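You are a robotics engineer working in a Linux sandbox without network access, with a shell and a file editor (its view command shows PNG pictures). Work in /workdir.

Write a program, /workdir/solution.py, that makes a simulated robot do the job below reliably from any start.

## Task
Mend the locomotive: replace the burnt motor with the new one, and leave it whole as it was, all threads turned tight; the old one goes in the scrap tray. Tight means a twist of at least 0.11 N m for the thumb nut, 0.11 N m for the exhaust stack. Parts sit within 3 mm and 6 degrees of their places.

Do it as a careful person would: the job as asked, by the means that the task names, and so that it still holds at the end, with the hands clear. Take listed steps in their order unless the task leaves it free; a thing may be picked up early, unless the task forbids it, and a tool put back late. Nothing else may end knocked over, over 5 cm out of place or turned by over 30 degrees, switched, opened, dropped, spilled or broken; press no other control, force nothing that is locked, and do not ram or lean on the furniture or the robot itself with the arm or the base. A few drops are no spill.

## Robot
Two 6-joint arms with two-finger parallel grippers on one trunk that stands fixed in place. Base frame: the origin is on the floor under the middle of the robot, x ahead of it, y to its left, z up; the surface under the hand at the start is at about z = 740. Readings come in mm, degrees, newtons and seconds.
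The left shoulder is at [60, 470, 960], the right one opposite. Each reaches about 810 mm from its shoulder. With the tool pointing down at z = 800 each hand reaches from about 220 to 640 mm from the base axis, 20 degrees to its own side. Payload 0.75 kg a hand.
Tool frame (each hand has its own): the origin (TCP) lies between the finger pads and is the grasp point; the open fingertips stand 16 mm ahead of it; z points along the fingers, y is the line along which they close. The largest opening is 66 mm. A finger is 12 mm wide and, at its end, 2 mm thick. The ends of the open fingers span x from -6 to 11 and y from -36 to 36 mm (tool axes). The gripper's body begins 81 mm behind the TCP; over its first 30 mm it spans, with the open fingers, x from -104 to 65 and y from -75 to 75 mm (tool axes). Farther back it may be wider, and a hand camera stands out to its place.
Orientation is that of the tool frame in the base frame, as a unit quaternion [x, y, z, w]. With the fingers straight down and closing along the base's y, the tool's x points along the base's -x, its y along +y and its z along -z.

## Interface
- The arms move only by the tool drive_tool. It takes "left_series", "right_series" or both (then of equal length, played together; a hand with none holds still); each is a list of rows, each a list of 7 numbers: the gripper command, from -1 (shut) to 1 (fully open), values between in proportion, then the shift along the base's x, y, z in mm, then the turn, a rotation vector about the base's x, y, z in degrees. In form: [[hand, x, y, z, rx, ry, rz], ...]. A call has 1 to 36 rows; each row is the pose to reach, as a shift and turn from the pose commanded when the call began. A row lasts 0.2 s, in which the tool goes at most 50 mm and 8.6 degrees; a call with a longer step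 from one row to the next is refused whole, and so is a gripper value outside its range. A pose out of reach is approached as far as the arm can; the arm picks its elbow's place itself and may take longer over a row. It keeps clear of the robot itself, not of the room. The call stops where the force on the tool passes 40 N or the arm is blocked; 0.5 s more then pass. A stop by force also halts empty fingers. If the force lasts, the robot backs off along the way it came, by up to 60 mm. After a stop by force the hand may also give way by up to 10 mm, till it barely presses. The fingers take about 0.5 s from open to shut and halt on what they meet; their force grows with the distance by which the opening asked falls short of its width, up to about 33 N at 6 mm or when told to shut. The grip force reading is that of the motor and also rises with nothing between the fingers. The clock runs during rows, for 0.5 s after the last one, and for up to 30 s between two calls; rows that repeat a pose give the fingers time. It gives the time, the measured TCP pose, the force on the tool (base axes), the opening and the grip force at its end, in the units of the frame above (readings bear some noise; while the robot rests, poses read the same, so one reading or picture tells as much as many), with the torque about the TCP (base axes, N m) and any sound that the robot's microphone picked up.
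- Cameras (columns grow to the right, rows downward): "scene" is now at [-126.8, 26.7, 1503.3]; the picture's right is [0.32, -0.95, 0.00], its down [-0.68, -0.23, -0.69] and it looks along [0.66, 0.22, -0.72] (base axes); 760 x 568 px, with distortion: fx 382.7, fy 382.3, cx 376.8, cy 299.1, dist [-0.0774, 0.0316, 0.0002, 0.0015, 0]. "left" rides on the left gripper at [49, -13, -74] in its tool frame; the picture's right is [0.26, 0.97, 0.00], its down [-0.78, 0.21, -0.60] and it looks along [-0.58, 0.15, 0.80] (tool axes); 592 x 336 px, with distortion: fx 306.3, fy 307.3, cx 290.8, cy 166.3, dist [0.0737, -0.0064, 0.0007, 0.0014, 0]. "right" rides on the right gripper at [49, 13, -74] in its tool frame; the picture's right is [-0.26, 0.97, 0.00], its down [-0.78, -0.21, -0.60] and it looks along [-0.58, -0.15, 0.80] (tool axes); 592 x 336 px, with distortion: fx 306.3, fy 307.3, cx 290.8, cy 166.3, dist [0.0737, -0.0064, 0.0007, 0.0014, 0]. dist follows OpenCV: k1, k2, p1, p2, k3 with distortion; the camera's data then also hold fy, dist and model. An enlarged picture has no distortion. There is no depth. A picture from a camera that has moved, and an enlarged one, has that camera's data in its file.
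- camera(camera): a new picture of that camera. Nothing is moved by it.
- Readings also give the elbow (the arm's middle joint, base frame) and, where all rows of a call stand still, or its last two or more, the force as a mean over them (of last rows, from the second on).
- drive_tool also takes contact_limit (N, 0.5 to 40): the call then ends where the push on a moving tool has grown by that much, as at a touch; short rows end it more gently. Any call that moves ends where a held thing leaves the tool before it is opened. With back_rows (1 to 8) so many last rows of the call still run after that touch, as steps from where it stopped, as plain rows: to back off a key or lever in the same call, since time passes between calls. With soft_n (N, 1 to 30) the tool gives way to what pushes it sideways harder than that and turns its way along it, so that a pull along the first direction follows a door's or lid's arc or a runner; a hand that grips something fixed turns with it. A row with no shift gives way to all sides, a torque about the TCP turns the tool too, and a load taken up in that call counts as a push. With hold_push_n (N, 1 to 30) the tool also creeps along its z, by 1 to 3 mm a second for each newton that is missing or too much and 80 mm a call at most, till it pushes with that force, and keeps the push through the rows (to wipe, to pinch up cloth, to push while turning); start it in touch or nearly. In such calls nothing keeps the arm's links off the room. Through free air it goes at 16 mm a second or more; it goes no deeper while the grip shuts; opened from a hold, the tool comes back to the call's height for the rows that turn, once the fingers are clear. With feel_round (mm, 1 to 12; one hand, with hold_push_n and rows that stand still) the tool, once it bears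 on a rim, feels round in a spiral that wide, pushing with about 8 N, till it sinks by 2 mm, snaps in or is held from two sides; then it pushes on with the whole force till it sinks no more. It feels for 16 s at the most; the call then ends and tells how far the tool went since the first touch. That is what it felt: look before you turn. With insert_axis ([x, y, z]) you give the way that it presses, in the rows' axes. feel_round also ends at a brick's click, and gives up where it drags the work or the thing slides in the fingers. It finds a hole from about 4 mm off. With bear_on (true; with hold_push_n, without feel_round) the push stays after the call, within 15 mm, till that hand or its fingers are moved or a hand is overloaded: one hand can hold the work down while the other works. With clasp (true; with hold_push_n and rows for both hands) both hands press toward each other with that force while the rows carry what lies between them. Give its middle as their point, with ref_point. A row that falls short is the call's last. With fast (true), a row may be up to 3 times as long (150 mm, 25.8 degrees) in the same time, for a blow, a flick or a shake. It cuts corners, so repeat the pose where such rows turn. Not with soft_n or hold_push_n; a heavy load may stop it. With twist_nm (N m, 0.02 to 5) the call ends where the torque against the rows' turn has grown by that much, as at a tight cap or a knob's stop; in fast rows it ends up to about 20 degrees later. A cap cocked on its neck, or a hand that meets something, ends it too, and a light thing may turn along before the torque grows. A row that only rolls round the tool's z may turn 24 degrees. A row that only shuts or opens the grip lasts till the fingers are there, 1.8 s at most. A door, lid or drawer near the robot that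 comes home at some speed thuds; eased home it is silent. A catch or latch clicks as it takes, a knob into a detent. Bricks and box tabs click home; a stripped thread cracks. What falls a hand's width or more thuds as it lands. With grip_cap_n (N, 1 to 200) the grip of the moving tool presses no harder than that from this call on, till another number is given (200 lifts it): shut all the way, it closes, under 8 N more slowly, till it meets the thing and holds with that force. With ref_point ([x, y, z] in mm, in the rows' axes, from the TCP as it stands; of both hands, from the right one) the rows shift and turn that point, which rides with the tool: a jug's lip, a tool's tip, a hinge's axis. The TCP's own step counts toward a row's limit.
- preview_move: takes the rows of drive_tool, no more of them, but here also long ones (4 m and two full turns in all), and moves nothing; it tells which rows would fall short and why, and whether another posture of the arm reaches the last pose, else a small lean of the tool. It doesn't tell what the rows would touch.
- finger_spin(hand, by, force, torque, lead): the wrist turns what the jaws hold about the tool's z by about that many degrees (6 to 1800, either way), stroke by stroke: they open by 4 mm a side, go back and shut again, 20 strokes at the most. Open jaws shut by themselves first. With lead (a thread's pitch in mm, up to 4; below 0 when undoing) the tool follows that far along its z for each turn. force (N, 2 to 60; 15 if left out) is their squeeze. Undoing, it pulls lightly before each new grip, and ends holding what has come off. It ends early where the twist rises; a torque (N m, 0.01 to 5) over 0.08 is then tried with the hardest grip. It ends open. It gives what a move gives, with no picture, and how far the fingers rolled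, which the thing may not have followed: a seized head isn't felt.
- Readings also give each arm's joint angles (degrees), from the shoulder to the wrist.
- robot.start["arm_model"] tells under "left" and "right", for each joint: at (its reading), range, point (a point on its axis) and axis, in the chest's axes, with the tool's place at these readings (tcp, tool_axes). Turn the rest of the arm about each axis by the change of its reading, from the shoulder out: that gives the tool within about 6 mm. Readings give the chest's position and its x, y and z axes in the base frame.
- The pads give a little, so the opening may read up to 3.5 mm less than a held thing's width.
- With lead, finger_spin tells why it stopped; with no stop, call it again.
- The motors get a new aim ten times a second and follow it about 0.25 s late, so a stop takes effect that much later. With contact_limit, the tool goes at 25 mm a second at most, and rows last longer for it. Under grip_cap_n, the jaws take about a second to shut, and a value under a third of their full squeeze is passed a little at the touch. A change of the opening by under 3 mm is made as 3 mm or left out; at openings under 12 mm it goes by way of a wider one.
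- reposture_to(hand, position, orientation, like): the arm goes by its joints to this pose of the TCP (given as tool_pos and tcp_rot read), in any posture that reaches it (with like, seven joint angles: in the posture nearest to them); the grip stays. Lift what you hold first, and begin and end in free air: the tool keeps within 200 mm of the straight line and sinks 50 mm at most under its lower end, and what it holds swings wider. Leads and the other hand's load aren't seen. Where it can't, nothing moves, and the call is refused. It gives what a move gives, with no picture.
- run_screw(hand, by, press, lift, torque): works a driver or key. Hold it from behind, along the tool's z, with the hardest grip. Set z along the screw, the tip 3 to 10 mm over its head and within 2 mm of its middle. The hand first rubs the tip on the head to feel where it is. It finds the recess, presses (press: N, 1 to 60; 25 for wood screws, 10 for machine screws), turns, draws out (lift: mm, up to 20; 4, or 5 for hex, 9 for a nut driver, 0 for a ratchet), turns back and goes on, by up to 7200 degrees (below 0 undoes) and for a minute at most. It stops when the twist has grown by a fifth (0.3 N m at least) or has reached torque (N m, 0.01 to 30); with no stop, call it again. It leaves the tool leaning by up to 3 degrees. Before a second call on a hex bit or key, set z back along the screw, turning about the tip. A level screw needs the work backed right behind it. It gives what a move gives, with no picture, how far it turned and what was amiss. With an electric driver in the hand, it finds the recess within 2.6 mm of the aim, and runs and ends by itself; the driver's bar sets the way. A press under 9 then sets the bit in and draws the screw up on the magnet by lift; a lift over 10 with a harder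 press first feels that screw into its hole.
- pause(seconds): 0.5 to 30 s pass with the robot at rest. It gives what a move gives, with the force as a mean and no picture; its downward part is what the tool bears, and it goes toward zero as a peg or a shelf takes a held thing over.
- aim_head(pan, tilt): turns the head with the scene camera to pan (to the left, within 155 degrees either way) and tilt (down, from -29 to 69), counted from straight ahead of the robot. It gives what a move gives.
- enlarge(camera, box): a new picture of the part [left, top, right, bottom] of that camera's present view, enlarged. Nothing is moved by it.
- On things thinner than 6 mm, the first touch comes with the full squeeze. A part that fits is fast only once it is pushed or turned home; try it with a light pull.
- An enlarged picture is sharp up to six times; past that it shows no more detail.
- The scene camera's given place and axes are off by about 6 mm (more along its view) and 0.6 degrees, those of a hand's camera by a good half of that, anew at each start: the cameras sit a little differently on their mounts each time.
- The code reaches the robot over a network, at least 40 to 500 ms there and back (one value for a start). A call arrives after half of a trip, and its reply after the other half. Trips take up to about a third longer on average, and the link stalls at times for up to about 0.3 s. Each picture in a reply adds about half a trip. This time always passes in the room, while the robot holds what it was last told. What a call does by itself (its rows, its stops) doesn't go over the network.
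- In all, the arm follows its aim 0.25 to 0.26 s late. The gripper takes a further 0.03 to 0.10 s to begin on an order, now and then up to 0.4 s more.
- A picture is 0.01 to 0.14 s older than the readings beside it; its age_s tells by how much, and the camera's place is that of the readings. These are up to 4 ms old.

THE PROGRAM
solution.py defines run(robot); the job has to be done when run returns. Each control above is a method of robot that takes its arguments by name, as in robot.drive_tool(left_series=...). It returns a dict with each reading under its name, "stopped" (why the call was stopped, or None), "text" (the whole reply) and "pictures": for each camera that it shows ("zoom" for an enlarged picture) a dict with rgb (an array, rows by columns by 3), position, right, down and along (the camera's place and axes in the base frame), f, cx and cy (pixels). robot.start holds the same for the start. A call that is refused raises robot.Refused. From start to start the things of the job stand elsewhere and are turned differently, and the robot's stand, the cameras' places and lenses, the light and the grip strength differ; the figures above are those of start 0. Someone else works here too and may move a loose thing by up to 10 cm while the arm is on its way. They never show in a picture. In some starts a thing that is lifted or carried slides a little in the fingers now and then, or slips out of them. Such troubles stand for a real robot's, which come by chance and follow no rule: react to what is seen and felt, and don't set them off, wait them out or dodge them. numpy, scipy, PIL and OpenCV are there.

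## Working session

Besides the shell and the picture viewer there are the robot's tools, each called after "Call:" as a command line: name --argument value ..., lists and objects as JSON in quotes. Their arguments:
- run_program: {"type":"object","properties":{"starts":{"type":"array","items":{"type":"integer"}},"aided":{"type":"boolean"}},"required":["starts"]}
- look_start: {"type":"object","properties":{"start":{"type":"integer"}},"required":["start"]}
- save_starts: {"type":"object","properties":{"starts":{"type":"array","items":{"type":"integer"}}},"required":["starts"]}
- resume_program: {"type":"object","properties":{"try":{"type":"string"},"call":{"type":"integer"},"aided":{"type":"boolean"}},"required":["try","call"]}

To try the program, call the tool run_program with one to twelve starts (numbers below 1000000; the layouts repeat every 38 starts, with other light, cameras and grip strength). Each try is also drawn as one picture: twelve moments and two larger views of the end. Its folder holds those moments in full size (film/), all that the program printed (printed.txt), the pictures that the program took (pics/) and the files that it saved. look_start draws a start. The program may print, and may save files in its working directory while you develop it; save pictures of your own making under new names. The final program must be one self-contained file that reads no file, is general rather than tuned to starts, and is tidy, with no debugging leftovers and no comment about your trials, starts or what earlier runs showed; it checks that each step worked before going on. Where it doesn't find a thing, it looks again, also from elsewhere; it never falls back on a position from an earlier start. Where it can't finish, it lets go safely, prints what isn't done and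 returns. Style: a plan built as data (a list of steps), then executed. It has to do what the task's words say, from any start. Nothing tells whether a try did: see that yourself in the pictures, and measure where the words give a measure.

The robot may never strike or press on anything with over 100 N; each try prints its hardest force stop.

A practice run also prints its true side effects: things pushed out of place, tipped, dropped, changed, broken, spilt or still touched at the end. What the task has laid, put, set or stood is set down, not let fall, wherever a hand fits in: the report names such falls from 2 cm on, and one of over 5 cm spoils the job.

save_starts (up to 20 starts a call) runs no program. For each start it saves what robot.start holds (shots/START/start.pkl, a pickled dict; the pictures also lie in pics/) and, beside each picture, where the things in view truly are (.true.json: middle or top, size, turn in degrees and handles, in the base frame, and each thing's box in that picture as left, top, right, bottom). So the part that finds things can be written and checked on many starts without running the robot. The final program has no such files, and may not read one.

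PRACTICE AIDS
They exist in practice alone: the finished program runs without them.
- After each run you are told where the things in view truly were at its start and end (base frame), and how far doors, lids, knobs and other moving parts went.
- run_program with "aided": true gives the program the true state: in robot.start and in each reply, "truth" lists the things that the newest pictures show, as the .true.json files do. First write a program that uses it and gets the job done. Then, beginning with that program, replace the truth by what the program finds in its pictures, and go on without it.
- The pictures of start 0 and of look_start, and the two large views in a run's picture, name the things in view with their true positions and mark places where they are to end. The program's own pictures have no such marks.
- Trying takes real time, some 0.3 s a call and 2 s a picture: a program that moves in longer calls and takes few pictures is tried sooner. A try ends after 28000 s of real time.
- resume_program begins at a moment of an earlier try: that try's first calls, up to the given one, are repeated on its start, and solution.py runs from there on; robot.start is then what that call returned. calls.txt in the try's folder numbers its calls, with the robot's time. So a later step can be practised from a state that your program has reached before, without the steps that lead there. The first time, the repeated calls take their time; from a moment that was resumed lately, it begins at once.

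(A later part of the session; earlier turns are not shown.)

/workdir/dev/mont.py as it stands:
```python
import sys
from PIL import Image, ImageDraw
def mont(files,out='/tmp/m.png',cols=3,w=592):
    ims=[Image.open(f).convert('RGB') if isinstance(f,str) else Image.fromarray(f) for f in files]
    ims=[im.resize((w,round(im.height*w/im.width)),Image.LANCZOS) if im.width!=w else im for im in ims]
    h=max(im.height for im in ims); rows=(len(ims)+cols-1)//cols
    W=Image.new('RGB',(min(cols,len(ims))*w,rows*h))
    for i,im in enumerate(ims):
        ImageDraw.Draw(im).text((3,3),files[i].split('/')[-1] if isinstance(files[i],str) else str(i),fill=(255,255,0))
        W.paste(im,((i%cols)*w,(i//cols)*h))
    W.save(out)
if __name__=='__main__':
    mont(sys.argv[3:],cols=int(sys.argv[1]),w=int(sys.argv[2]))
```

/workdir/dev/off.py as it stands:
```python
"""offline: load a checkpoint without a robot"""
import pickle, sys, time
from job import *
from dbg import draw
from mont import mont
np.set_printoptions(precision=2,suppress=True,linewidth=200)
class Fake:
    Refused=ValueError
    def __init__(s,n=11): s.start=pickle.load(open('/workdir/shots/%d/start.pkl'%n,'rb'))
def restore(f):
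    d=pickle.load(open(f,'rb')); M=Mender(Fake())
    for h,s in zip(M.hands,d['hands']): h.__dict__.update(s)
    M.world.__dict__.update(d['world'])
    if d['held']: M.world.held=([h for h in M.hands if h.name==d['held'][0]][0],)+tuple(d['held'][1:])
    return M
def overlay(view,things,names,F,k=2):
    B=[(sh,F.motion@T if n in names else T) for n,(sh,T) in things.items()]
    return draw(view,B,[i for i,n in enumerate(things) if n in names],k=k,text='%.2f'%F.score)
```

Call:
run_program --starts '[1,2,3,5,6,7,8,12,13,16,17,19]' --aided true

```text
start 1: the program ran to its end; ended at 2298 s after 1437 calls; force stops 0; side effects: none; picture: runs/050_start1/film.png
truly, at the start (base frame, mm): new motor middle [445.0, 337.0, 774.0], turned 40.0 degrees; engine bonnet middle [435.0, 27.0, 825.0], turned -90.0 degrees; locomotive cab middle [435.0, 123.0, 846.0], turned -90.0 degrees; exhaust stack middle [435.0, -31.0, 872.0], turned -90.0 degrees; scrap tray top [485.0, -235.0, 756.0], turned 90.0 degrees; locomotive chassis middle [435.0, 55.0, 814.0], turned -90.0 degrees; locomotive project board middle [400.0, 55.0, 760.0], turned -90.0 degrees; scrap tray middle [485.0, -235.0, 763.0], turned -90.0 degrees; locomotive leaflet middle [700.0, 65.0, 873.0], turned -86.0 degrees
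truly, at the end (base frame, mm): engine bonnet middle [435.0, 25.0, 825.0], turned -90.0 degrees; locomotive cab middle [435.0, 122.0, 846.0], turned -90.0 degrees; exhaust stack middle [435.0, -32.0, 872.0], turned 105.0 degrees; burnt motor middle [486.0, -232.0, 778.0], turned 89.0 degrees; scrap tray top [485.0, -235.0, 756.0], turned 90.0 degrees; duster middle [530.0, 613.0, 757.0], its own corners [[550.0, 625.0, 741.0], [598.0, 683.0, 741.0], [525.0, 665.0, 743.0], [504.0, 510.0, 742.0]], 33% lying open; green t-shirt middle [601.0, -547.0, 776.0], its own corners (two of the hem, then the upper outer ends) [[681.0, -550.0, 743.0], [606.0, -569.0, 741.0], [583.0, -447.0, 741.0], [661.0, -618.0, 743.0]], the middle of its top edge [508.0, -493.0, 742.0], 17% lying open; scrap tray middle [485.0, -235.0, 763.0], turned -90.0 degrees

start 2: the program ran to its end; ended at 1887 s after 1330 calls; force stops 0; side effects: none; picture: runs/050_start2/film.png
truly, at the start (base frame, mm): new motor middle [487.0, 141.0, 774.0], turned 122.0 degrees; engine bonnet middle [435.0, -123.0, 825.0], turned -90.0 degrees; locomotive cab middle [435.0, -27.0, 846.0], turned -90.0 degrees; exhaust stack middle [435.0, -181.0, 872.0], turned -90.0 degrees; scrap tray top [485.0, -385.0, 756.0], turned 90.0 degrees; locomotive chassis middle [435.0, -95.0, 814.0], turned -90.0 degrees; locomotive project board middle [400.0, -95.0, 760.0], turned -90.0 degrees; locomotive leaflet middle [693.0, -107.0, 873.0], turned -88.0 degrees; scrap tray middle [485.0, -385.0, 763.0], turned -90.0 degrees
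truly, at the end (base frame, mm): new motor middle [435.0, -109.0, 801.0], turned 36.0 degrees; ballast weight middle [435.0, -108.0, 829.0], turned -90.0 degrees; engine bonnet middle [435.0, -123.0, 825.0], turned -90.0 degrees; locomotive cab middle [436.0, -27.0, 846.0], turned -90.0 degrees; thumb nut middle [435.0, -141.0, 840.0], turned 129.0 degrees; exhaust stack middle [435.0, -181.0, 872.0], turned 64.0 degrees; burnt motor middle [481.0, -386.0, 778.0], turned -150.0 degrees; scrap tray top [485.0, -385.0, 756.0], turned 90.0 degrees; scrap tray middle [485.0, -385.0, 763.0], turned -90.0 degrees; duster middle [530.0, 463.0, 757.0], its own corners [[550.0, 475.0, 741.0], [598.0, 533.0, 741.0], [525.0, 515.0, 743.0], [504.0, 360.0, 742.0]], 33% lying open; green t-shirt middle [601.0, -697.0, 776.0], its own corners (two of the hem, then the upper outer ends) [[681.0, -700.0, 743.0], [606.0, -719.0, 741.0], [583.0, -597.0, 741.0], [661.0, -768.0, 743.0]], the middle of its top edge [508.0, -643.0, 742.0], 17% lying open

start 3: the program ran to its end; ended at 2131 s after 1439 calls; force stops 0; side effects: none; picture: runs/050_start3/film.png
truly, at the start (base frame, mm): new motor middle [556.0, 172.0, 774.0], turned 137.0 degrees; engine bonnet middle [485.0, -73.0, 825.0], turned -90.0 degrees; locomotive cab middle [485.0, 23.0, 846.0], turned -90.0 degrees; exhaust stack middle [485.0, -131.0, 872.0], turned -90.0 degrees; scrap tray top [535.0, -335.0, 756.0], turned 90.0 degrees; locomotive chassis middle [485.0, -45.0, 814.0], turned -90.0 degrees; scrap tray middle [535.0, -335.0, 763.0], turned -90.0 degrees; locomotive project board middle [450.0, -45.0, 760.0], turned -90.0 degrees
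truly, at the end (base frame, mm): engine bonnet middle [485.0, -72.0, 825.0], turned -90.0 degrees; locomotive cab middle [485.0, 23.0, 846.0], turned -90.0 degrees; exhaust stack middle [484.0, -131.0, 872.0], turned 78.0 degrees; burnt motor middle [531.0, -334.0, 778.0], turned 91.0 degrees; scrap tray top [535.0, -335.0, 756.0], turned 90.0 degrees; duster middle [580.0, 513.0, 757.0], its own corners [[600.0, 525.0, 741.0], [648.0, 583.0, 741.0], [575.0, 565.0, 743.0], [554.0, 410.0, 742.0]], 33% lying open; scrap tray middle [535.0, -335.0, 763.0], turned -90.0 degrees; green t-shirt middle [651.0, -647.0, 776.0], its own corners (two of the hem, then the upper outer ends) [[731.0, -650.0, 743.0], [656.0, -669.0, 741.0], [633.0, -547.0, 741.0], [711.0, -718.0, 743.0]], the middle of its top edge [558.0, -593.0, 742.0], 17% lying open

start 5: the program ran to its end; ended at 2044 s after 1416 calls; force stops 0; side effects: none; picture: runs/050_start5/film.png
truly, at the start (base frame, mm): new motor middle [355.0, 214.0, 774.0], turned -90.0 degrees; engine bonnet middle [385.0, -73.0, 825.0], turned -90.0 degrees; locomotive cab middle [385.0, 23.0, 846.0], turned -90.0 degrees; exhaust stack middle [385.0, -131.0, 872.0], turned -90.0 degrees; scrap tray top [435.0, -335.0, 756.0], turned 90.0 degrees; locomotive chassis middle [385.0, -45.0, 814.0], turned -90.0 degrees; locomotive project board middle [350.0, -45.0, 760.0], turned -90.0 degrees; scrap tray middle [435.0, -335.0, 763.0], turned -90.0 degrees; locomotive leaflet middle [662.0, -25.0, 873.0], turned -91.0 degrees
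truly, at the end (base frame, mm): engine bonnet middle [385.0, -72.0, 825.0], turned -90.0 degrees; locomotive cab middle [385.0, 23.0, 846.0], turned -90.0 degrees; exhaust stack middle [384.0, -130.0, 872.0], turned -28.0 degrees; burnt motor middle [435.0, -333.0, 778.0], turned -150.0 degrees; scrap tray top [435.0, -335.0, 756.0], turned 90.0 degrees; duster middle [480.0, 513.0, 757.0], its own corners [[500.0, 525.0, 741.0], [548.0, 583.0, 741.0], [475.0, 565.0, 743.0], [454.0, 410.0, 742.0]], 33% lying open; scrap tray middle [435.0, -335.0, 763.0], turned -90.0 degrees; green t-shirt middle [551.0, -647.0, 776.0], its own corners (two of the hem, then the upper outer ends) [[631.0, -650.0, 743.0], [556.0, -669.0, 741.0], [533.0, -547.0, 741.0], [611.0, -718.0, 743.0]], the middle of its top edge [458.0, -593.0, 742.0], 17% lying open

start 6: the program ran to its end; ended at 1927 s after 1411 calls; force stops 0; side effects: none; picture: runs/050_start6/film.png
truly, at the start (base frame, mm): new motor middle [425.0, 259.0, 774.0], turned 100.0 degrees; engine bonnet middle [435.0, -23.0, 825.0], turned -90.0 degrees; locomotive cab middle [435.0, 73.0, 846.0], turned -90.0 degrees; exhaust stack middle [435.0, -81.0, 872.0], turned -90.0 degrees; scrap tray top [485.0, -285.0, 756.0], turned 90.0 degrees; locomotive chassis middle [435.0, 5.0, 814.0], turned -90.0 degrees; locomotive project board middle [400.0, 5.0, 760.0], turned -90.0 degrees; scrap tray middle [485.0, -285.0, 763.0], turned -90.0 degrees
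truly, at the end (base frame, mm): engine bonnet middle [435.0, -23.0, 825.0], turned -90.0 degrees; locomotive cab middle [436.0, 72.0, 846.0], turned -90.0 degrees; exhaust stack middle [434.0, -81.0, 872.0], turned 39.0 degrees; burnt motor middle [486.0, -285.0, 778.0], turned 90.0 degrees; scrap tray top [485.0, -285.0, 756.0], turned 90.0 degrees; duster middle [530.0, 563.0, 757.0], its own corners [[550.0, 575.0, 741.0], [598.0, 633.0, 741.0], [525.0, 615.0, 743.0], [504.0, 460.0, 742.0]], 33% lying open; green t-shirt middle [601.0, -597.0, 776.0], its own corners (two of the hem, then the upper outer ends) [[681.0, -600.0, 743.0], [606.0, -619.0, 741.0], [583.0, -497.0, 741.0], [661.0, -668.0, 743.0]], the middle of its top edge [508.0, -543.0, 742.0], 17% lying open; scrap tray middle [485.0, -285.0, 763.0], turned -90.0 degrees

start 7: the program ran to its end; ended at 1851 s after 1390 calls; force stops 0; side effects: none; picture: runs/050_start7/film.png
truly, at the start (base frame, mm): new motor middle [508.0, 166.0, 774.0], turned -156.0 degrees; engine bonnet middle [435.0, -123.0, 825.0], turned -90.0 degrees; locomotive cab middle [435.0, -27.0, 846.0], turned -90.0 degrees; exhaust stack middle [435.0, -181.0, 872.0], turned -90.0 degrees; scrap tray top [485.0, -385.0, 756.0], turned 90.0 degrees; locomotive chassis middle [435.0, -95.0, 814.0], turned -90.0 degrees; locomotive project board middle [400.0, -95.0, 760.0], turned -90.0 degrees; scrap tray middle [485.0, -385.0, 763.0], turned -90.0 degrees; locomotive leaflet middle [691.0, -114.0, 873.0], turned -85.0 degrees
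truly, at the end (base frame, mm): new motor middle [435.0, -109.0, 801.0], turned -158.0 degrees; ballast weight middle [435.0, -109.0, 829.0], turned -90.0 degrees; engine bonnet middle [435.0, -123.0, 825.0], turned -90.0 degrees; locomotive cab middle [435.0, -27.0, 846.0], turned -90.0 degrees; thumb nut middle [435.0, -141.0, 840.0], turned 134.0 degrees; exhaust stack middle [434.0, -181.0, 872.0], turned 40.0 degrees; burnt motor middle [485.0, -385.0, 778.0], turned -149.0 degrees; scrap tray top [485.0, -385.0, 756.0], turned 90.0 degrees; scrap tray middle [485.0, -385.0, 763.0], turned -90.0 degrees; duster middle [530.0, 463.0, 757.0], its own corners [[550.0, 475.0, 741.0], [598.0, 533.0, 741.0], [525.0, 515.0, 743.0], [504.0, 360.0, 742.0]], 33% lying open; green t-shirt middle [601.0, -697.0, 776.0], its own corners (two of the hem, then the upper outer ends) [[681.0, -700.0, 743.0], [606.0, -719.0, 741.0], [583.0, -597.0, 741.0], [661.0, -768.0, 743.0]], the middle of its top edge [508.0, -643.0, 742.0], 17% lying open

start 8: the program ran to its end; ended at 1969 s after 1379 calls; force stops 0; side effects: none; picture: runs/050_start8/film.png
truly, at the start (base frame, mm): new motor middle [398.0, 185.0, 774.0], turned -153.0 degrees; engine bonnet middle [385.0, -123.0, 825.0], turned -90.0 degrees; locomotive cab middle [385.0, -27.0, 846.0], turned -90.0 degrees; exhaust stack middle [385.0, -181.0, 872.0], turned -90.0 degrees; scrap tray top [435.0, -385.0, 756.0], turned 90.0 degrees; locomotive chassis middle [385.0, -95.0, 814.0], turned -90.0 degrees; scrap tray middle [435.0, -385.0, 763.0], turned -90.0 degrees; locomotive project board middle [350.0, -95.0, 760.0], turned -90.0 degrees; locomotive leaflet middle [637.0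, -78.0, 873.0], turned -87.0 degrees
truly, at the end (base frame, mm): new motor middle [385.0, -110.0, 801.0], turned -2.0 degrees; engine bonnet middle [385.0, -124.0, 825.0], turned -91.0 degrees; locomotive cab middle [385.0, -27.0, 846.0], turned -90.0 degrees; exhaust stack middle [384.0, -181.0, 872.0], turned 69.0 degrees; burnt motor middle [433.0, -383.0, 778.0], turned -149.0 degrees; scrap tray top [435.0, -385.0, 756.0], turned 90.0 degrees; duster middle [480.0, 463.0, 757.0], its own corners [[500.0, 475.0, 741.0], [548.0, 533.0, 741.0], [475.0, 515.0, 743.0], [454.0, 360.0, 742.0]], 33% lying open; scrap tray middle [435.0, -385.0, 763.0], turned -90.0 degrees; green t-shirt middle [551.0, -697.0, 776.0], its own corners (two of the hem, then the upper outer ends) [[631.0, -700.0, 743.0], [556.0, -719.0, 741.0], [533.0, -597.0, 741.0], [611.0, -768.0, 743.0]], the middle of its top edge [458.0, -643.0, 742.0], 17% lying open

start 12: the program ran to its end; ended at 1930 s after 1357 calls; force stops 0; side effects: none; picture: runs/050_start12/film.png
truly, at the start (base frame, mm): new motor middle [479.0, 236.0, 774.0], turned 152.0 degrees; engine bonnet middle [435.0, -23.0, 825.0], turned -90.0 degrees; locomotive cab middle [435.0, 73.0, 846.0], turned -90.0 degrees; exhaust stack middle [435.0, -81.0, 872.0], turned -90.0 degrees; scrap tray top [485.0, -285.0, 756.0], turned 90.0 degrees; locomotive chassis middle [435.0, 5.0, 814.0], turned -90.0 degrees; locomotive project board middle [400.0, 5.0, 760.0], turned -90.0 degrees; scrap tray middle [485.0, -285.0, 763.0], turned -90.0 degrees; locomotive leaflet middle [706.0, 7.0, 873.0], turned -95.0 degrees
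truly, at the end (base frame, mm): engine bonnet middle [434.0, -23.0, 825.0], turned -90.0 degrees; locomotive cab middle [435.0, 72.0, 846.0], turned -90.0 degrees; exhaust stack middle [434.0, -81.0, 872.0], turned 102.0 degrees; burnt motor middle [484.0, -288.0, 778.0], turned 90.0 degrees; scrap tray top [485.0, -285.0, 756.0], turned 90.0 degrees; duster middle [530.0, 563.0, 757.0], its own corners [[550.0, 575.0, 741.0], [598.0, 633.0, 741.0], [525.0, 615.0, 743.0], [504.0, 460.0, 742.0]], 33% lying open; scrap tray middle [485.0, -285.0, 763.0], turned -90.0 degrees; green t-shirt middle [601.0, -597.0, 776.0], its own corners (two of the hem, then the upper outer ends) [[681.0, -600.0, 743.0], [606.0, -619.0, 741.0], [583.0, -497.0, 741.0], [661.0, -668.0, 743.0]], the middle of its top edge [508.0, -543.0, 742.0], 17% lying open

start 13: the program ran to its end; ended at 2011 s after 1370 calls; force stops 0; side effects: none; picture: runs/050_start13/film.png
truly, at the start (base frame, mm): new motor middle [372.0, 261.0, 774.0], turned -70.0 degrees; engine bonnet middle [435.0, 27.0, 825.0], turned -90.0 degrees; locomotive cab middle [435.0, 123.0, 846.0], turned -90.0 degrees; exhaust stack middle [435.0, -31.0, 872.0], turned -90.0 degrees; scrap tray top [485.0, -235.0, 756.0], turned 90.0 degrees; locomotive chassis middle [435.0, 55.0, 814.0], turned -90.0 degrees; locomotive project board middle [400.0, 55.0, 760.0], turned -90.0 degrees; scrap tray middle [485.0, -235.0, 763.0], turned -90.0 degrees
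truly, at the end (base frame, mm): engine bonnet middle [434.0, 26.0, 825.0], turned -90.0 degrees; locomotive cab middle [435.0, 121.0, 846.0], turned -90.0 degrees; exhaust stack middle [434.0, -32.0, 872.0], turned 51.0 degrees; burnt motor middle [484.0, -236.0, 778.0], turned 90.0 degrees; scrap tray top [485.0, -235.0, 756.0], turned 90.0 degrees; duster middle [530.0, 613.0, 757.0], its own corners [[550.0, 625.0, 741.0], [598.0, 683.0, 741.0], [525.0, 665.0, 743.0], [504.0, 510.0, 742.0]], 33% lying open; green t-shirt middle [601.0, -547.0, 776.0], its own corners (two of the hem, then the upper outer ends) [[681.0, -550.0, 743.0], [606.0, -569.0, 741.0], [583.0, -447.0, 741.0], [661.0, -618.0, 743.0]], the middle of its top edge [508.0, -493.0, 742.0], 17% lying open; scrap tray middle [485.0, -235.0, 763.0], turned -90.0 degrees

start 16: the program ran to its end; ended at 1157 s after 641 calls; force stops 0; side effects: none; picture: runs/050_start16/film.png
truly, at the start (base frame, mm): new motor middle [431.0, 298.0, 774.0], turned -124.0 degrees; engine bonnet middle [385.0, 27.0, 825.0], turned -90.0 degrees; locomotive cab middle [385.0, 123.0, 846.0], turned -90.0 degrees; exhaust stack middle [385.0, -31.0, 872.0], turned -90.0 degrees; scrap tray top [435.0, -235.0, 756.0], turned 90.0 degrees; locomotive chassis middle [385.0, 55.0, 814.0], turned -90.0 degrees; locomotive project board middle [350.0, 55.0, 760.0], turned -90.0 degrees; scrap tray middle [435.0, -235.0, 763.0], turned -90.0 degrees; locomotive leaflet middle [631.0, 67.0, 873.0], turned -91.0 degrees
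truly, at the end (base frame, mm): new motor middle [366.0, 370.0, 764.0], turned -137.0 degrees; ballast weight middle [461.0, 204.0, 757.0], turned -90.0 degrees; engine bonnet middle [279.0, 174.0, 783.0], turned -90.0 degrees; locomotive cab middle [290.0, 300.0, 804.0], turned -90.0 degrees; thumb nut middle [409.0, 411.0, 758.0], turned 62.0 degrees; thumb nut middle [291.0, -37.0, 758.0], turned 13.0 degrees; exhaust stack middle [293.0, -154.0, 768.0], turned 12.0 degrees; burnt motor middle [436.0, -232.0, 778.0], turned 90.0 degrees; scrap tray top [435.0, -235.0, 756.0], turned 90.0 degrees; duster middle [480.0, 613.0, 757.0], its own corners [[500.0, 625.0, 741.0], [548.0, 683.0, 741.0], [475.0, 665.0, 743.0], [454.0, 510.0, 742.0]], 33% lying open; green t-shirt middle [551.0, -547.0, 776.0], its own corners (two of the hem, then the upper outer ends) [[631.0, -550.0, 743.0], [556.0, -569.0, 741.0], [533.0, -447.0, 741.0], [611.0, -618.0, 743.0]], the middle of its top edge [458.0, -493.0, 742.0], 17% lying open; scrap tray middle [435.0, -235.0, 763.0], turned -90.0 degrees

start 17: the program ran to its end; ended at 1204 s after 619 calls; force stops 0; side effects: none; picture: runs/050_start17/film.png
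truly, at the start (base frame, mm): new motor middle [494.0, 338.0, 774.0], turned -16.0 degrees; engine bonnet middle [435.0, 77.0, 825.0], turned -90.0 degrees; locomotive cab middle [435.0, 173.0, 846.0], turned -90.0 degrees; exhaust stack middle [435.0, 19.0, 872.0], turned -90.0 degrees; scrap tray top [485.0, -185.0, 756.0], turned 90.0 degrees; locomotive chassis middle [435.0, 105.0, 814.0], turned -90.0 degrees; locomotive project board middle [400.0, 105.0, 760.0], turned -90.0 degrees; scrap tray middle [485.0, -185.0, 763.0], turned -90.0 degrees; locomotive leaflet middle [692.0, 97.0, 873.0], turned -85.0 degrees
truly, at the end (base frame, mm): new motor middle [494.0, 338.0, 774.0], turned -16.0 degrees; ballast weight middle [441.0, 400.0, 757.0], turned -90.0 degrees; engine bonnet middle [299.0, 146.0, 783.0], turned -90.0 degrees; locomotive cab middle [311.0, 380.0, 804.0], turned -90.0 degrees; thumb nut middle [326.0, -48.0, 758.0], turned 17.0 degrees; thumb nut middle [340.0, 11.0, 758.0], turned 1.0 degrees; exhaust stack middle [293.0, 13.0, 768.0], turned -102.0 degrees; burnt motor middle [480.0, -186.0, 778.0], turned -151.0 degrees; scrap tray top [485.0, -185.0, 756.0], turned 90.0 degrees; locomotive chassis middle [434.0, 105.0, 814.0], turned -90.0 degrees; locomotive project board middle [400.0, 105.0, 760.0], turned -90.0 degrees; locomotive leaflet middle [692.0, 97.0, 873.0], turned -85.0 degrees; duster middle [530.0, 663.0, 757.0], its own corners [[549.0, 675.0, 741.0], [598.0, 733.0, 741.0], [525.0, 715.0, 743.0], [504.0, 561.0, 742.0]], 33% lying open; green t-shirt middle [602.0, -496.0, 776.0], its own corners (two of the hem, then the upper outer ends) [[681.0, -500.0, 743.0], [606.0, -519.0, 741.0], [583.0, -397.0, 741.0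], [661.0, -568.0, 743.0]], the middle of its top edge [508.0, -443.0, 742.0], 17% lying open

start 19: the program ran to its end; ended at 2216 s after 1416 calls; force stops 0; side effects: none; picture: runs/050_start19/film.png
truly, at the start (base frame, mm): new motor middle [456.0, 334.0, 774.0], turned -93.0 degrees; engine bonnet middle [385.0, 27.0, 825.0], turned -90.0 degrees; locomotive cab middle [385.0, 123.0, 846.0], turned -90.0 degrees; exhaust stack middle [385.0, -31.0, 872.0], turned -90.0 degrees; scrap tray top [435.0, -235.0, 756.0], turned 90.0 degrees; locomotive chassis middle [385.0, 55.0, 814.0], turned -90.0 degrees; locomotive project board middle [350.0, 55.0, 760.0], turned -90.0 degrees; scrap tray middle [435.0, -235.0, 763.0], turned -90.0 degrees; locomotive leaflet middle [651.0, 37.0, 873.0], turned -96.0 degrees
truly, at the end (base frame, mm): engine bonnet middle [384.0, 28.0, 825.0], turned -90.0 degrees; locomotive cab middle [385.0, 123.0, 846.0], turned -90.0 degrees; exhaust stack middle [384.0, -31.0, 872.0], turned -17.0 degrees; burnt motor middle [434.0, -233.0, 778.0], turned 90.0 degrees; scrap tray top [435.0, -235.0, 756.0], turned 90.0 degrees; duster middle [480.0, 613.0, 757.0], its own corners [[500.0, 625.0, 741.0], [548.0, 683.0, 741.0], [475.0, 665.0, 743.0], [454.0, 511.0, 742.0]], 33% lying open; green t-shirt middle [552.0, -546.0, 776.0], its own corners (two of the hem, then the upper outer ends) [[631.0, -550.0, 743.0], [556.0, -569.0, 741.0], [533.0, -447.0, 741.0], [611.0, -618.0, 743.0]], the middle of its top edge [458.0, -493.0, 742.0], 17% lying open; scrap tray middle [435.0, -235.0, 763.0], turned -90.0 degrees
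```

```bash
cd /workdir; grep -n "^!!\|BREAKAWAY\|SOUND\|Error" runs/050_start*/out.txt | cut -c6-330
```

```text
050_start1/out.txt:136:!! 494 Trouble with the front nut: stopped in row 8 (left hand): the held thing left the tool; the commanded pose is now the measured one.
050_start1/out.txt:390:   BREAKAWAY rear nut 3:0.11 6:0.09 9:0.17 11:0.32 14:0.36 18:0.34 20:0.36 24:0.32 29:0.34 35:0.31 42:0.26 48:0.27 54:0.23 60:0.28 74:0.25 90:0.20 104:0.13 120:0.12 135:0.12 150:0.14 165:0.11 180:0.12
050_start1/out.txt:507:   BREAKAWAY stack 2:0.33 5:0.31 9:0.27 11:0.25 14:0.24 18:0.22 21:0.11 23:0.15 29:0.24 35:0.34 41:0.27 47:0.23 54:0.19 59:0.11 74:0.12 90:0.12 104:0.13 119:0.12 135:0.10 149:0.13 164:0.08 180:0.13
050_start12/out.txt:353:   BREAKAWAY rear nut 3:0.27 6:0.24 9:0.28 11:0.24 15:0.23 18:0.25 21:0.26 24:0.20 30:0.27 36:0.23 42:0.20 48:0.19 54:0.20 60:0.19 75:0.18 90:0.17 105:0.15 120:0.09 135:0.09 150:0.10 165:0.12 180:0.12
050_start12/out.txt:468:   BREAKAWAY stack 3:0.28 6:0.29 9:0.25 12:0.21 15:0.17 18:0.17 21:0.18 24:0.21 29:0.27 35:0.30 42:0.24 48:0.19 54:0.14 60:0.13 75:0.07 90:0.12 105:0.07 120:0.07 135:0.04 150:0.09 165:0.12 180:0.09
050_start13/out.txt:352:   BREAKAWAY rear nut 3:0.14 6:0.09 9:0.15 11:0.23 15:0.27 17:0.28 21:0.22 23:0.28 29:0.26 35:0.26 41:0.25 47:0.24 53:0.21 59:0.22 74:0.19 89:0.14 104:0.16 119:0.11 135:0.09 150:0.10 165:0.11 180:0.11
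050_start13/out.txt:471:   BREAKAWAY stack 2:0.22 5:0.20 8:0.20 12:0.16 14:0.13 17:0.10 21:0.16 23:0.12 29:0.22 35:0.22 41:0.15 47:0.14 53:0.16 59:0.11 74:0.11 89:0.05 105:0.08 119:0.03 135:0.09 150:0.03 165:0.04 179:0.05
050_start16/out.txt:58:!! 203 Trouble with the bonnet: no hand can move the bonnet.
050_start16/out.txt:66:!! 207 Trouble with the bonnet: no hand can move the bonnet.
050_start16/out.txt:195:!! 622 Trouble with the new motor: the new motor is not where it was.
050_start16/out.txt:232:!! 635 Trouble with the new motor: no hand can move the new motor.
050_start16/out.txt:271:!! 638 Trouble with the new motor: no hand can move the new motor.
050_start16/out.txt:312:!! 641 Trouble with the new motor: no hand can move the new motor.
050_start17/out.txt:200:!! 586 Trouble with the new motor: the new motor is not where it was.
050_start17/out.txt:219:!! 597 Trouble with the new motor: the new motor is not where it was.
050_start17/out.txt:238:!! 608 Trouble with the new motor: the new motor is not where it was.
050_start17/out.txt:258:!! 619 Trouble with the new motor: the new motor is not where it was.
050_start19/out.txt:372:   BREAKAWAY rear nut 3:0.33 6:0.32 9:0.28 12:0.30 14:0.28 17:0.27 20:0.26 23:0.25 29:0.22 35:0.24 41:0.21 48:0.25 53:0.21 59:0.18 74:0.15 90:0.16 104:0.11 120:0.13 135:0.11 150:0.14 165:0.09 180:0.09
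050_start19/out.txt:483:   BREAKAWAY stack 3:0.29 5:0.22 9:0.22 12:0.16 15:0.19 18:0.20 21:0.16 24:0.14 30:0.12 36:0.14 42:0.13 48:0.11 54:0.09 60:0.07 75:0.08 90:0.08 105:0.09 120:0.11 135:0.02 150:0.07 165:0.08 180:0.13
050_start2/out.txt:335:   BREAKAWAY rear nut 3:0.25 6:0.25 9:0.18 12:0.13 15:0.07 18:0.05 21:0.14 24:0.23 29:0.31 35:0.30 42:0.28 48:0.25 54:0.24 60:0.23 75:0.19 90:0.16 105:0.12 120:0.20 135:0.12 150:0.08 165:0.10 180:0.11
050_start2/out.txt:439:   BREAKAWAY stack 2:0.29 5:0.36 9:0.25 11:0.35 14:0.25 18:0.31 20:0.25 24:0.23 30:0.24 36:0.16 42:0.14 48:0.17 54:0.27 60:0.27 75:0.17 90:0.07 105:0.08 120:0.05 135:0.10 150:0.07 165:0.04 181:0.05
050_start3/out.txt:358:   BREAKAWAY rear nut 3:0.24 6:0.25 9:0.30 12:0.25 15:0.30 18:0.26 21:0.22 24:0.24 30:0.22 36:0.20 42:0.20 48:0.13 54:0.21 60:0.16 75:0.08 90:0.07 105:0.14 120:0.11 135:0.14 150:0.14 165:0.17 180:0.11
050_start3/out.txt:474:   BREAKAWAY stack 3:0.17 6:0.14 9:0.18 11:0.25 14:0.35 18:0.29 20:0.29 24:0.20 30:0.19 36:0.17 41:0.16 48:0.12 54:0.15 60:0.08 75:0.04 89:0.13 105:0.10 120:0.08 135:0.09 150:0.08 165:0.12 180:0.13
050_start5/out.txt:183:!! 614 Trouble with the ballast: the ballast is not where it was.
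050_start5/out.txt:366:   BREAKAWAY rear nut 3:0.28 6:0.23 8:0.32 11:0.22 15:0.24 18:0.25 21:0.21 24:0.18 30:0.17 36:0.20 42:0.17 48:0.18 53:0.18 60:0.15 75:0.13 90:0.09 105:0.14 120:0.09 135:0.12 150:0.07 165:0.09 180:0.10
050_start5/out.txt:479:   BREAKAWAY stack 3:0.28 6:0.26 9:0.21 12:0.20 15:0.16 18:0.10 21:0.15 24:0.16 29:0.30 35:0.38 41:0.32 48:0.28 54:0.21 60:0.20 75:0.11 90:0.06 105:0.03 121:0.03 136:0.06 151:0.08 166:0.05 181:0.04
050_start6/out.txt:362:   BREAKAWAY rear nut 3:0.11 6:0.07 9:0.13 12:0.26 15:0.24 18:0.24 21:0.25 24:0.26 30:0.19 36:0.18 42:0.19 48:0.16 54:0.22 60:0.18 75:0.18 90:0.12 105:0.13 120:0.15 135:0.13 150:0.13 165:0.08 180:0.08
050_start6/out.txt:431:!! 1224 Trouble with the stack: the hand is held off its aim.
050_start6/out.txt:477:   BREAKAWAY stack 3:0.22 5:0.20 9:0.21 11:0.21 15:0.20 18:0.21 20:0.28 23:0.28 30:0.23 36:0.19 42:0.12 48:0.12 54:0.15 60:0.09 75:0.10 90:0.13 105:0.10 120:0.11 135:0.07 150:0.04 166:0.06 180:0.13
050_start7/out.txt:272:!! 826 Trouble with the rear nut: the rear nut is not where it was.
050_start7/out.txt:364:   BREAKAWAY rear nut 2:0.31 6:0.31 9:0.30 11:0.29 15:0.26 18:0.29 21:0.27 23:0.20 30:0.25 36:0.24 42:0.27 48:0.25 54:0.18 60:0.18 75:0.13 90:0.16 105:0.11 120:0.12 135:0.11 150:0.07 165:0.08 180:0.08
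050_start7/out.txt:480:   BREAKAWAY stack 2:0.25 5:0.25 9:0.20 11:0.24 15:0.20 18:0.16 21:0.03 24:0.11 30:0.18 36:0.26 41:0.25 48:0.12 54:0.10 60:0.10 75:0.09 90:0.08 105:0.03 120:0.07 136:0.05 151:0.06 166:0.06 181:0.07
050_start8/out.txt:183:!! 604 Trouble with the ballast: stopped in row 3 (right hand): the held thing left the tool; the commanded pose is now the measured one.
050_start8/out.txt:368:   BREAKAWAY rear nut 2:0.30 5:0.26 8:0.28 12:0.25 14:0.32 17:0.20 20:0.27 24:0.21 29:0.21 36:0.16 41:0.24 47:0.17 54:0.13 59:0.18 74:0.13 89:0.14 104:0.15 119:0.11 135:0.07 150:0.09 165:0.08 180:0.13
050_start8/out.txt:478:   BREAKAWAY stack 2:0.31 5:0.33 8:0.31 11:0.30 14:0.26 18:0.21 20:0.21 24:0.19 29:0.21 36:0.13 41:0.12 48:0.09 54:0.12 59:0.06 74:0.08 90:0.09 105:0.06 120:0.08 135:0.09 150:0.05 165:0.06 181:0.03
```

```bash
cd /workdir; awk '/STEP 8/,/STEP 9/' runs/050_start16/out.txt | cut -c1-220 | head -60; echo ------;  awk '/STEP 7/,/STEP 8/' runs/050_start17/out.txt | cut -c1-220 | head -70
```

```text
STEP 8 put_on new motor
   plan new motor left pitch 0 J6 [-9, -9] stretch [409, 545] to [  0. -14. 779.] lean [-0. -0.] [0. 0.]
   622 <genexpr>/sight new motor x [0. 0. 0. 0. 0. 0.] s0.00 n141
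   622 <genexpr>/sight new motor x [-15.4 -34.7   0.1  -0.    0.    0. ] s0.13 n125
!! 622 Trouble with the new motor: the new motor is not where it was.
  File "/workdir/dev/job.py", line 435, in put_on
    self.take(hand, name, start, grasp)
    T = world.sight_loose(hand, hand.view(), name, T)

== saved t622 call 622 t 1051.1 real 1929
   plan new motor right pitch 12 J6 [6, 141] stretch [358, 566] to [  0. -14. 779.] lean [-10.4  -6. ] [ 0. 12.]
   plan new motor left pitch 0 J6 [18, -9] stretch [407, 545] to [  0. -14. 779.] lean [0. 0.] [0. 0.]
   plan new motor right pitch 12 J6 [2, 141] stretch [334, 566] to [  0. -14. 779.] lean [-10.4  -6. ] [ 0. 12.]
   plan new motor left pitch 0 J6 [-73, -9] stretch [440, 545] to [  0. -14. 779.] lean [0. 0.] [0. 0.]
   plan new motor right pitch 12 J6 [10, 141] stretch [385, 566] to [  0. -14. 779.] lean [-10.4  -6. ] [ 0. 12.]
   plan new motor left pitch 0 J6 [-1, -9] stretch [482, 545] to [  0. -14. 779.] lean [0. 0.] [0. 0.]
   plan new motor left pitch 0 J6 [1, -9] stretch [517, 545] to [  0. -14. 779.] lean [0. 0.] [0. 0.]
   plan new motor left pitch 0 J6 [-78, -9] stretch [428, 545] to [  0. -14. 779.] lean [0. 0.] [0. 0.]
   plan new motor right pitch 56 J6 [-11, 9] stretch [418, 242] to [ -91.1 -316.4  752. ] lean [-16.2 -29. ] [ 0. 56.]
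   plan new motor right pitch 56 J6 [-24, 9] stretch [394, 242] to [ -91.1 -316.4  752. ] lean [ -0. -34.] [ 0. 56.]
   plan new motor right pitch 48 J6 [-163, -154] stretch [248, 320] to [ -91.1 -316.4  752. ] lean [ 0. 42.] [-21.8  40.1]
   plan new motor right pitch 48 J6 [27, -154] stretch [316, 320] to [ -91.1 -316.4  752. ] lean [-19.5  35.4] [-21.8  40.1]
   plan new motor right pitch 56 J6 [29, 9] stretch [362, 242] to [ -91.1 -316.4  752. ] lean [-29.   16.2] [ 0. 56.]
   plan new motor left pitch 48 J6 [40, 28] stretch [378, 301] to [ 58.5 276.8 752. ] lean [ -0. -42.] [ 21.8 -40.1]
   plan new motor left pitch 48 J6 [-149, 28] stretch [313, 301] to [ 58.5 276.8 752. ] lean [ 19.5 -35.4] [ 21.8 -40.1]
   plan new motor left pitch 56 J6 [-41, -14] stretch [454, 286] to [ 95.9 276.8 752. ] lean [ 0. 34.] [56.  0.]
   plan new motor right pitch 56 J6 [-25, 9] stretch [363, 242] to [ -91.1 -316.4  752. ] lean [ -0. -34.] [ 0. 56.]
   plan new motor left pitch 48 J6 [46, 28] stretch [415, 301] to [ 58.5 276.8 752. ] lean [ -0. -42.] [ 21.8 -40.1]
   plan new motor left pitch 48 J6 [41, 28] stretch [350, 301] to [ 58.5 276.8 752. ] lean [ 19.5 -35.4] [ 21.8 -40.1]
   plan new motor left pitch 56 J6 [-58, -14] stretch [431, 286] to [ 95.9 276.8 752. ] lean [16.2 29. ] [56.  0.]
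   plan new motor left pitch 56 J6 [-46, -14] stretch [485, 286] to [ 95.9 276.8 752. ] lean [ 0. 34.] [56.  0.]
   plan new motor right pitch 56 J6 [-9, 9] stretch [447, 242] to [ -91.1 -316.4  752. ] lean [-16.2 -29. ] [ 0. 56.]
   plan new motor right pitch 56 J6 [-24, 9] stretch [426, 242] to [ -91.1 -316.4  752. ] lean [ -0. -34.] [ 0. 56.]
   plan new motor right pitch 48 J6 [-159, -154] stretch [262, 320] to [ -91.1 -316.4  752. ] lean [ 0. 42.] [-21.8  40.1]
   plan new motor right pitch 56 J6 [40, 9] stretch [325, 242] to [ -91.1 -316.4  752. ] lean [-16.2  29. ] [ 0. 56.]
   plan new motor left pitch 48 J6 [44, 28] stretch [416, 301] to [ 58.5 276.8 752. ] lean [ -0. -42.] [ 21.8 -40.1]
   plan new motor left pitch 48 J6 [40, 28] stretch [349, 301] to [ 58.5 276.8 752. ] lean [ 19.5 -35.4] [ 21.8 -40.1]
   plan new motor left pitch 48 J6 [-163, 28] stretch [303, 301] to [ 58.5 276.8 752. ] lean [ 35.4 -19.5] [ 21.8 -40.1]
   plan new motor left pitch 56 J6 [-63, -14] stretch [356, 286] to [ 95.9 276.8 752. ] lean [29.  16.2] [56.  0.]
   plan new motor left pitch 56 J6 [-58, -14] stretch [410, 286] to [ 95.9 276.8 752. ] lean [16.2 29. ] [56.  0.]
   plan new motor left pitch 56 J6 [-47, -14] stretch [466, 286] to [ 95.9 276.8 752. ] lean [ 0. 34.] [56.  0.]
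!! 635 Trouble with the new motor: no hand can move the new motor.
  File "/workdir/dev/job.py", line 512, in perform
  File "/workdir/dev/job.py", line 435, in put_on
    hand, grasp, start, end = plan or self.planner.stopover(name, plan_from)
    raise Trouble(f"no hand can move the {name}")

== saved t635 call 635 t 1094.6 real 2074
   plan new motor right pitch 12 J6 [6, 141] stretch [358, 566] to [  0. -14. 779.] lean [-10.4  -6. ] [ 0. 12.]
   plan new motor left pitch 0 J6 [18, -9] stretch [407, 545] to [  0. -14. 779.] lean [0. 0.] [0. 0.]
   plan new motor right pitch 12 J6 [2, 141] stretch [334, 566] to [  0. -14. 779.] lean [-10.4  -6. ] [ 0. 12.]
   plan new motor left pitch 0 J6 [-73, -9] stretch [439, 545] to [  0. -14. 779.] lean [0. 0.] [0. 0.]
   plan new motor right pitch 12 J6 [10, 141] stretch [385, 566] to [  0. -14. 779.] lean [-10.4  -6. ] [ 0. 12.]
   plan new motor left pitch 0 J6 [-1, -9] stretch [482, 545] to [  0. -14. 779.] lean [0. 0.] [0. 0.]
   plan new motor left pitch 0 J6 [1, -9] stretch [517, 545] to [  0. -14. 779.] lean [0. 0.] [0. 0.]
   plan new motor left pitch 0 J6 [-78, -9] stretch [428, 545] to [  0. -14. 779.] lean [0. 0.] [0. 0.]
   plan new motor right pitch 56 J6 [-11, 9] stretch [418, 242] to [ -91.1 -316.4  752. ] lean [-16.2 -29. ] [ 0. 56.]
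   plan new motor right pitch 56 J6 [-24, 9] stretch [394, 242] to [ -91.1 -316.4  752. ] lean [ -0. -34.] [ 0. 56.]
   plan new motor right pitch 48 J6 [-163, -154] stretch [248, 320] to [ -91.1 -316.4  752. ] lean [ 0. 42.] [-21.8  40.1]
   plan new motor right pitch 48 J6 [27, -154] stretch [316, 320] to [ -91.1 -316.4  752. ] lean [-19.5  35.4] [-21.8  40.1]
------
STEP 7 scrap burnt motor
   plan burnt motor right pitch 0 J6 [-9, 30] stretch [423, 513] to [  50.3 -290.2  756. ] lean [0. 0.] [-0.1 -0. ]
   plan burnt motor right pitch 0 J6 [-13, 30] stretch [445, 513] to [  50.3 -290.2  756. ] lean [0. 0.] [-0.1 -0. ]
   plan burnt motor right pitch 0 J6 [-13, 30] stretch [391, 513] to [  50.3 -290.2  756. ] lean [0. 0.] [-0.1 -0. ]
   plan burnt motor right pitch 0 J6 [13, 30] stretch [415, 513] to [  50.3 -290.2  756. ] lean [0. 0.] [-0.1 -0. ]
   plan burnt motor right pitch 0 J6 [25, 30] stretch [402, 513] to [  50.3 -290.2  756. ] lean [0. 0.] [-0.1 -0. ]
   plan burnt motor right pitch 0 J6 [13, 30] stretch [361, 513] to [  50.3 -290.2  756. ] lean [0. 0.] [-0.1 -0. ]
   plan burnt motor right pitch 0 J6 [9, 30] stretch [387, 513] to [  50.3 -290.2  756. ] lean [0. 0.] [-0.1 -0. ]
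   plan burnt motor right pitch 0 J6 [22, 30] stretch [369, 513] to [  50.3 -290.2  756. ] lean [0. 0.] [-0.1 -0. ]
   plan burnt motor left pitch 26 J6 [109, 148] stretch [469, 563] to [-128.5 -237.3  752. ] lean [ -0. -26.] [ -0. -26.]
   524 take_bearings/sight_loco loco x [ 1.3 -1.5  0.6 -0.1  0.6 -0.2] s0.59 n756
   531 shut gap 22.6 pad [ -0.8 -13.8 811.7] tilt [  0.9 -25.8]
   539 sight_held/sight burnt motor x [-1.1  0.8 -1.  -0.3  0.1  0.4] s0.75 n149
   541 press (3,) {} foot [-123.6 -242.3  748.9] F [0.6, 0.5, 2.6] | 
   550 survey/confirm burnt motor x [ 1.4 -5.7 -0.  -0.   0.  -0. ] s0.70 n115
   plan burnt motor right pitch 0 J6 [-10, 30] stretch [419, 513] to [  50.3 -290.2  756. ] lean [-0. -0.] [-0.1 -0. ]
   554 <genexpr>/sight burnt motor x [ 5.   0.2 -1.5  0.2 -0.2 -0. ] s0.70 n144
   554 <genexpr>/sight burnt motor x [ 5.1  0.3 -1.7  0.2 -0.2 -2. ] s0.69 n144
   557 ease x3 miss [ 0.2 -0.6  2.2]
   563 shut gap 22.5 pad [-123.  -242.7  783.5] tilt [ 0.1 -0.1]
   571 sight_held/sight burnt motor x [ 0.6  0.3  0.1  0.1 -1.2  0.2] s0.42 n184
   571 <genexpr>/sight tray x [ 4.8  3.2  1.4 -0.  -0.1 -0.4] s0.80 n62
   571 <genexpr>/sight tray x [ 5.   3.2  1.4 -0.  -0.  -0.4] s0.81 n63
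   573 press (3,) {} foot [  52.4 -288.2  756. ] F [-1.6, -0.1, 10.4] | 
   583 survey/confirm new motor x [ 0.1 -0.1  0.  -0.   0.  -0.7] s0.42 n88
   at [  50.3 -290.2  756. ] | true burnt motor [  45. -291.  778.] y-151 t0
== saved s7 call 583 t 1018.8 real 1770
STEP 8 put_on new motor
```

```bash
cd /workdir; awk '/STEP 8/,/STEP 9/' runs/050_start17/out.txt | cut -c1-200 | grep -v "^   plan.*pitch 0 J6" | head -50; grep -n "new motor" runs/050_start17/out.txt | head -20 | cut -c1-200; ls runs/050_start17/ov | tail -22 | tr '\n' ' '; cd dev; python - <<'E'
from off import *
for f in ('s0','s1','s6','s7','t586','t597','t608'):
    M=restore('/workdir/runs/050_start17/%s.pkl'%f); w=M.world; T=w.at.get('new motor',w.last_seen.get('new motor')); print(f,T[:3,3],T[:3,2])
E
```

```text
STEP 8 put_on new motor
   plan new motor left pitch 26 J6 [148, 108] stretch [562, 470] to [  0. -14. 779.] lean [ -0. -26.] [ -0. -26.]
   plan new motor left pitch 26 J6 [145, 108] stretch [579, 470] to [  0. -14. 779.] lean [ -0. -26.] [ -0. -26.]
   plan new motor left pitch 34 J6 [144, 93] stretch [575, 455] to [  0. -14. 779.] lean [ -0. -34.] [ -0. -34.]
   plan new motor left pitch 42 J6 [129, 77] stretch [572, 442] to [  0. -14. 779.] lean [ -0. -42.] [ -0. -42.]
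   plan new motor left pitch 34 J6 [106, 93] stretch [564, 455] to [  0. -14. 779.] lean [-16.2 -29. ] [ -0. -34.]
   plan new motor right pitch 56 J6 [29, -149] stretch [490, 382] to [-128.5 -237.3  752. ] lean [-34.   0.] [-24.5  45.9]
   plan new motor right pitch 56 J6 [-27, -149] stretch [513, 382] to [-128.5 -237.3  752. ] lean [ -0. -34.] [-24.5  45.9]
   plan new motor left pitch 66 J6 [-99, 150] stretch [420, 577] to [-128.5 -280.3  764.1] lean [21.2 10.7] [ -0. -24.]
   586 <genexpr>/sight new motor x [ 0.1  0.1  0.  -0.   0.   0. ] s0.00 n102
   586 <genexpr>/sight new motor x [-25.  -14.5   0.3   0.   -0.   -0.2] s0.06 n133
!! 586 Trouble with the new motor: the new motor is not where it was.
  File "/workdir/dev/job.py", line 435, in put_on
    self.take(hand, name, start, grasp)
    T = world.sight_loose(hand, hand.view(), name, T)

== saved t586 call 586 t 1058.5 real 1878
   plan new motor left pitch 26 J6 [148, 108] stretch [562, 470] to [  0. -14. 779.] lean [ -0. -26.] [ -0. -26.]
   plan new motor left pitch 26 J6 [145, 108] stretch [579, 470] to [  0. -14. 779.] lean [ -0. -26.] [ -0. -26.]
   plan new motor right pitch 34 J6 [9, 123] stretch [500, 578] to [  0. -14. 779.] lean [-29.  -16.2] [ 0. 34.]
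   plan new motor right pitch 34 J6 [7, 123] stretch [526, 578] to [  0. -14. 779.] lean [-29.  -16.2] [ 0. 34.]
   plan new motor left pitch 26 J6 [116, 108] stretch [577, 470] to [  0. -14. 779.] lean [-12.7 -22.3] [ -0. -26.]
   plan new motor right pitch 34 J6 [6, 123] stretch [472, 578] to [  0. -14. 779.] lean [-29.  -16.2] [ 0. 34.]
   plan new motor right pitch 34 J6 [-15, 123] stretch [498, 578] to [  0. -14. 779.] lean [-16.2 -29. ] [ 0. 34.]
   plan new motor right pitch 34 J6 [-7, 123] stretch [484, 578] to [  0. -14. 779.] lean [-16.2 -29. ] [ 0. 34.]
   plan new motor right pitch 56 J6 [29, 16] stretch [490, 299] to [-128.5 -237.3  752. ] lean [-34.   0.] [ 0. 56.]
   plan new motor right pitch 56 J6 [-27, 16] stretch [513, 299] to [-128.5 -237.3  752. ] lean [ -0. -34.] [ 0. 56.]
   plan new motor left pitch 66 J6 [-96, 150] stretch [423, 576] to [-128.5 -280.3  764.1] lean [20.5 11.9] [ -0. -24.]
   597 <genexpr>/sight new motor x [ 0.1 -0.1  0.   0.  -0.  -0.1] s0.00 n94
   597 <genexpr>/sight new motor x [-38.1   0.1   0.4   0.   -0.    4.9] s0.14 n66
!! 597 Trouble with the new motor: the new motor is not where it was.
  File "/workdir/dev/job.py", line 435, in put_on
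    self.take(hand, name, start, grasp)
    T = world.sight_loose(hand, hand.view(), name, T)

== saved t597 call 597 t 1109.4 real 1968
   plan new motor left pitch 26 J6 [148, 108] stretch [561, 470] to [  0. -14. 779.] lean [ -0. -26.] [ -0. -26.]
   plan new motor left pitch 26 J6 [145, 108] stretch [579, 470] to [  0. -14. 779.] lean [ -0. -26.] [ -0. -26.]
   plan new motor right pitch 34 J6 [9, 123] stretch [500, 578] to [  0. -14. 779.] lean [-29.  -16.2] [ 0. 34.]
   plan new motor right pitch 34 J6 [7, 123] stretch [526, 578] to [  0. -14. 779.] lean [-29.  -16.2] [ 0. 34.]
   plan new motor left pitch 26 J6 [116, 108] stretch [577, 470] to [  0. -14. 779.] lean [-12.7 -22.3] [ -0. -26.]
   plan new motor right pitch 34 J6 [6, 123] stretch [472, 578] to [  0. -14. 779.] lean [-29.  -16.2] [ 0. 34.]
   plan new motor right pitch 34 J6 [-15, 123] stretch [498, 578] to [  0. -14. 779.] lean [-16.2 -29. ] [ 0. 34.]
   plan new motor right pitch 34 J6 [-7, 123] stretch [484, 578] to [  0. -14. 779.] lean [-16.2 -29. ] [ 0. 34.]
   plan new motor right pitch 48 J6 [28, 27] stretch [508, 306] to [-128.5 -237.3  752. ] lean [-42.   0.] [ 0. 48.]
   plan new motor right pitch 56 J6 [-27, 16] stretch [513, 299] to [-128.5 -237.3  752. ] lean [ -0. -34.] [ 0. 56.]
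   plan new motor left pitch 66 J6 [-96, 150] stretch [423, 576] to [-128.5 -280.3  764.1] lean [20.5 11.9] [ -0. -24.]
   608 <genexpr>/sight new motor x [-0.3  0.5 -0.  -0.   0.   0.3] s0.00 n94
   608 <genexpr>/sight new motor x [-36.8  -0.6   0.4   0.   -0.    7.6] s0.13 n75
!! 608 Trouble with the new motor: the new motor is not where it was.
14:   34 survey/confirm new motor x [ 0.3  1.   0.  -0.   0.  -0.7] s0.42 n87
23:   63 survey/confirm new motor x [-0.1  0.1  0.  -0.   0.  -0.1] s0.42 n87
72:   232 survey/confirm new motor x [-0.1 -0.1  0.   0.   0.  -0.3] s0.42 n87
146:   492 survey/confirm new motor x [ 0.2  0.2  0.  -0.   0.   0.2] s0.42 n87
156:   520 survey/confirm new motor x [ 0.7 -0.4  0.  -0.   0.   0.4] s0.42 n87
183:   583 survey/confirm new motor x [ 0.1 -0.1  0.  -0.   0.  -0.7] s0.42 n88
186:STEP 8 put_on new motor
187:   plan new motor left pitch 26 J6 [148, 108] stretch [562, 470] to [  0. -14. 779.] lean [ -0. -26.] [ -0. -26.]
188:   plan new motor left pitch 26 J6 [145, 108] stretch [579, 470] to [  0. -14. 779.] lean [ -0. -26.] [ -0. -26.]
189:   plan new motor left pitch 34 J6 [144, 93] stretch [575, 455] to [  0. -14. 779.] lean [ -0. -34.] [ -0. -34.]
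190:   plan new motor left pitch 42 J6 [129, 77] stretch [572, 442] to [  0. -14. 779.] lean [ -0. -42.] [ -0. -42.]
191:   plan new motor left pitch 34 J6 [106, 93] stretch [564, 455] to [  0. -14. 779.] lean [-16.2 -29. ] [ -0. -34.]
192:   plan new motor left pitch 0 J6 [-72, -12] stretch [490, 538] to [  0. -14. 779.] lean [0. 0.] [0. 0.]
193:   plan new motor left pitch 0 J6 [-77, -12] stretch [481, 538] to [  0. -14. 779.] lean [0. 0.] [0. 0.]
194:   plan new motor left pitch 0 J6 [-82, -12] stretch [475, 538] to [  0. -14. 779.] lean [0. 0.] [0. 0.]
195:   plan new motor right pitch 56 J6 [29, -149] stretch [490, 382] to [-128.5 -237.3  752. ] lean [-34.   0.] [-24.5  45.9]
196:   plan new motor right pitch 56 J6 [-27, -149] stretch [513, 382] to [-128.5 -237.3  752. ] lean [ -0. -34.] [-24.5  45.9]
197:   plan new motor left pitch 66 J6 [-99, 150] stretch [420, 577] to [-128.5 -280.3  764.1] lean [21.2 10.7] [ -0. -24.]
198:   586 <genexpr>/sight new motor x [ 0.1  0.1  0.  -0.   0.   0. ] s0.00 n102
199:   586 <genexpr>/sight new motor x [-25.  -14.5   0.3   0.   -0.   -0.2] s0.06 n133
0492_3_newmotor.jpg 0496_4_loco.jpg 0509_5_ballast.jpg 0520_6_loco.jpg 0520_7_newmotor.jpg 0524_8_loco.jpg 0539_9_burntmotor.jpg 0550_0_newmotor.jpg 0554_1_burntmotor.jpg 0554_2_burntmotor.jpg 0571_3_burntmotor.jpg 0571_4_tray.jpg 0571_5_tray.jpg 0583_6_newmotor.jpg 0586_7_newmotor.jpg 0586_8_newmotor.jpg 0597_0_newmotor.jpg 0597_9_newmotor.jpg 0608_1_newmotor.jpg 0608_2_newmotor.jpg 0619_3_newmotor.jpg 0619_4_newmotor.jpg s0 [122.91 269.32 764.1 ] [-0.87 -0.5   0.  ]
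s1 [122.79 269.37 764.1 ] [-0.87 -0.5   0.  ]
s6 [123.9  268.21 764.1 ] [-0.88 -0.47  0.  ]
s7 [124.43 267.34 764.1 ] [-0.89 -0.46  0.  ]
t586 [124.43 267.34 764.1 ] [-0.89 -0.46  0.  ]
t597 [122.81 269.01 764.1 ] [-0.86 -0.51  0.  ]
t608 [122.84 269.07 764.1 ] [-0.86 -0.51  0.  ]
```

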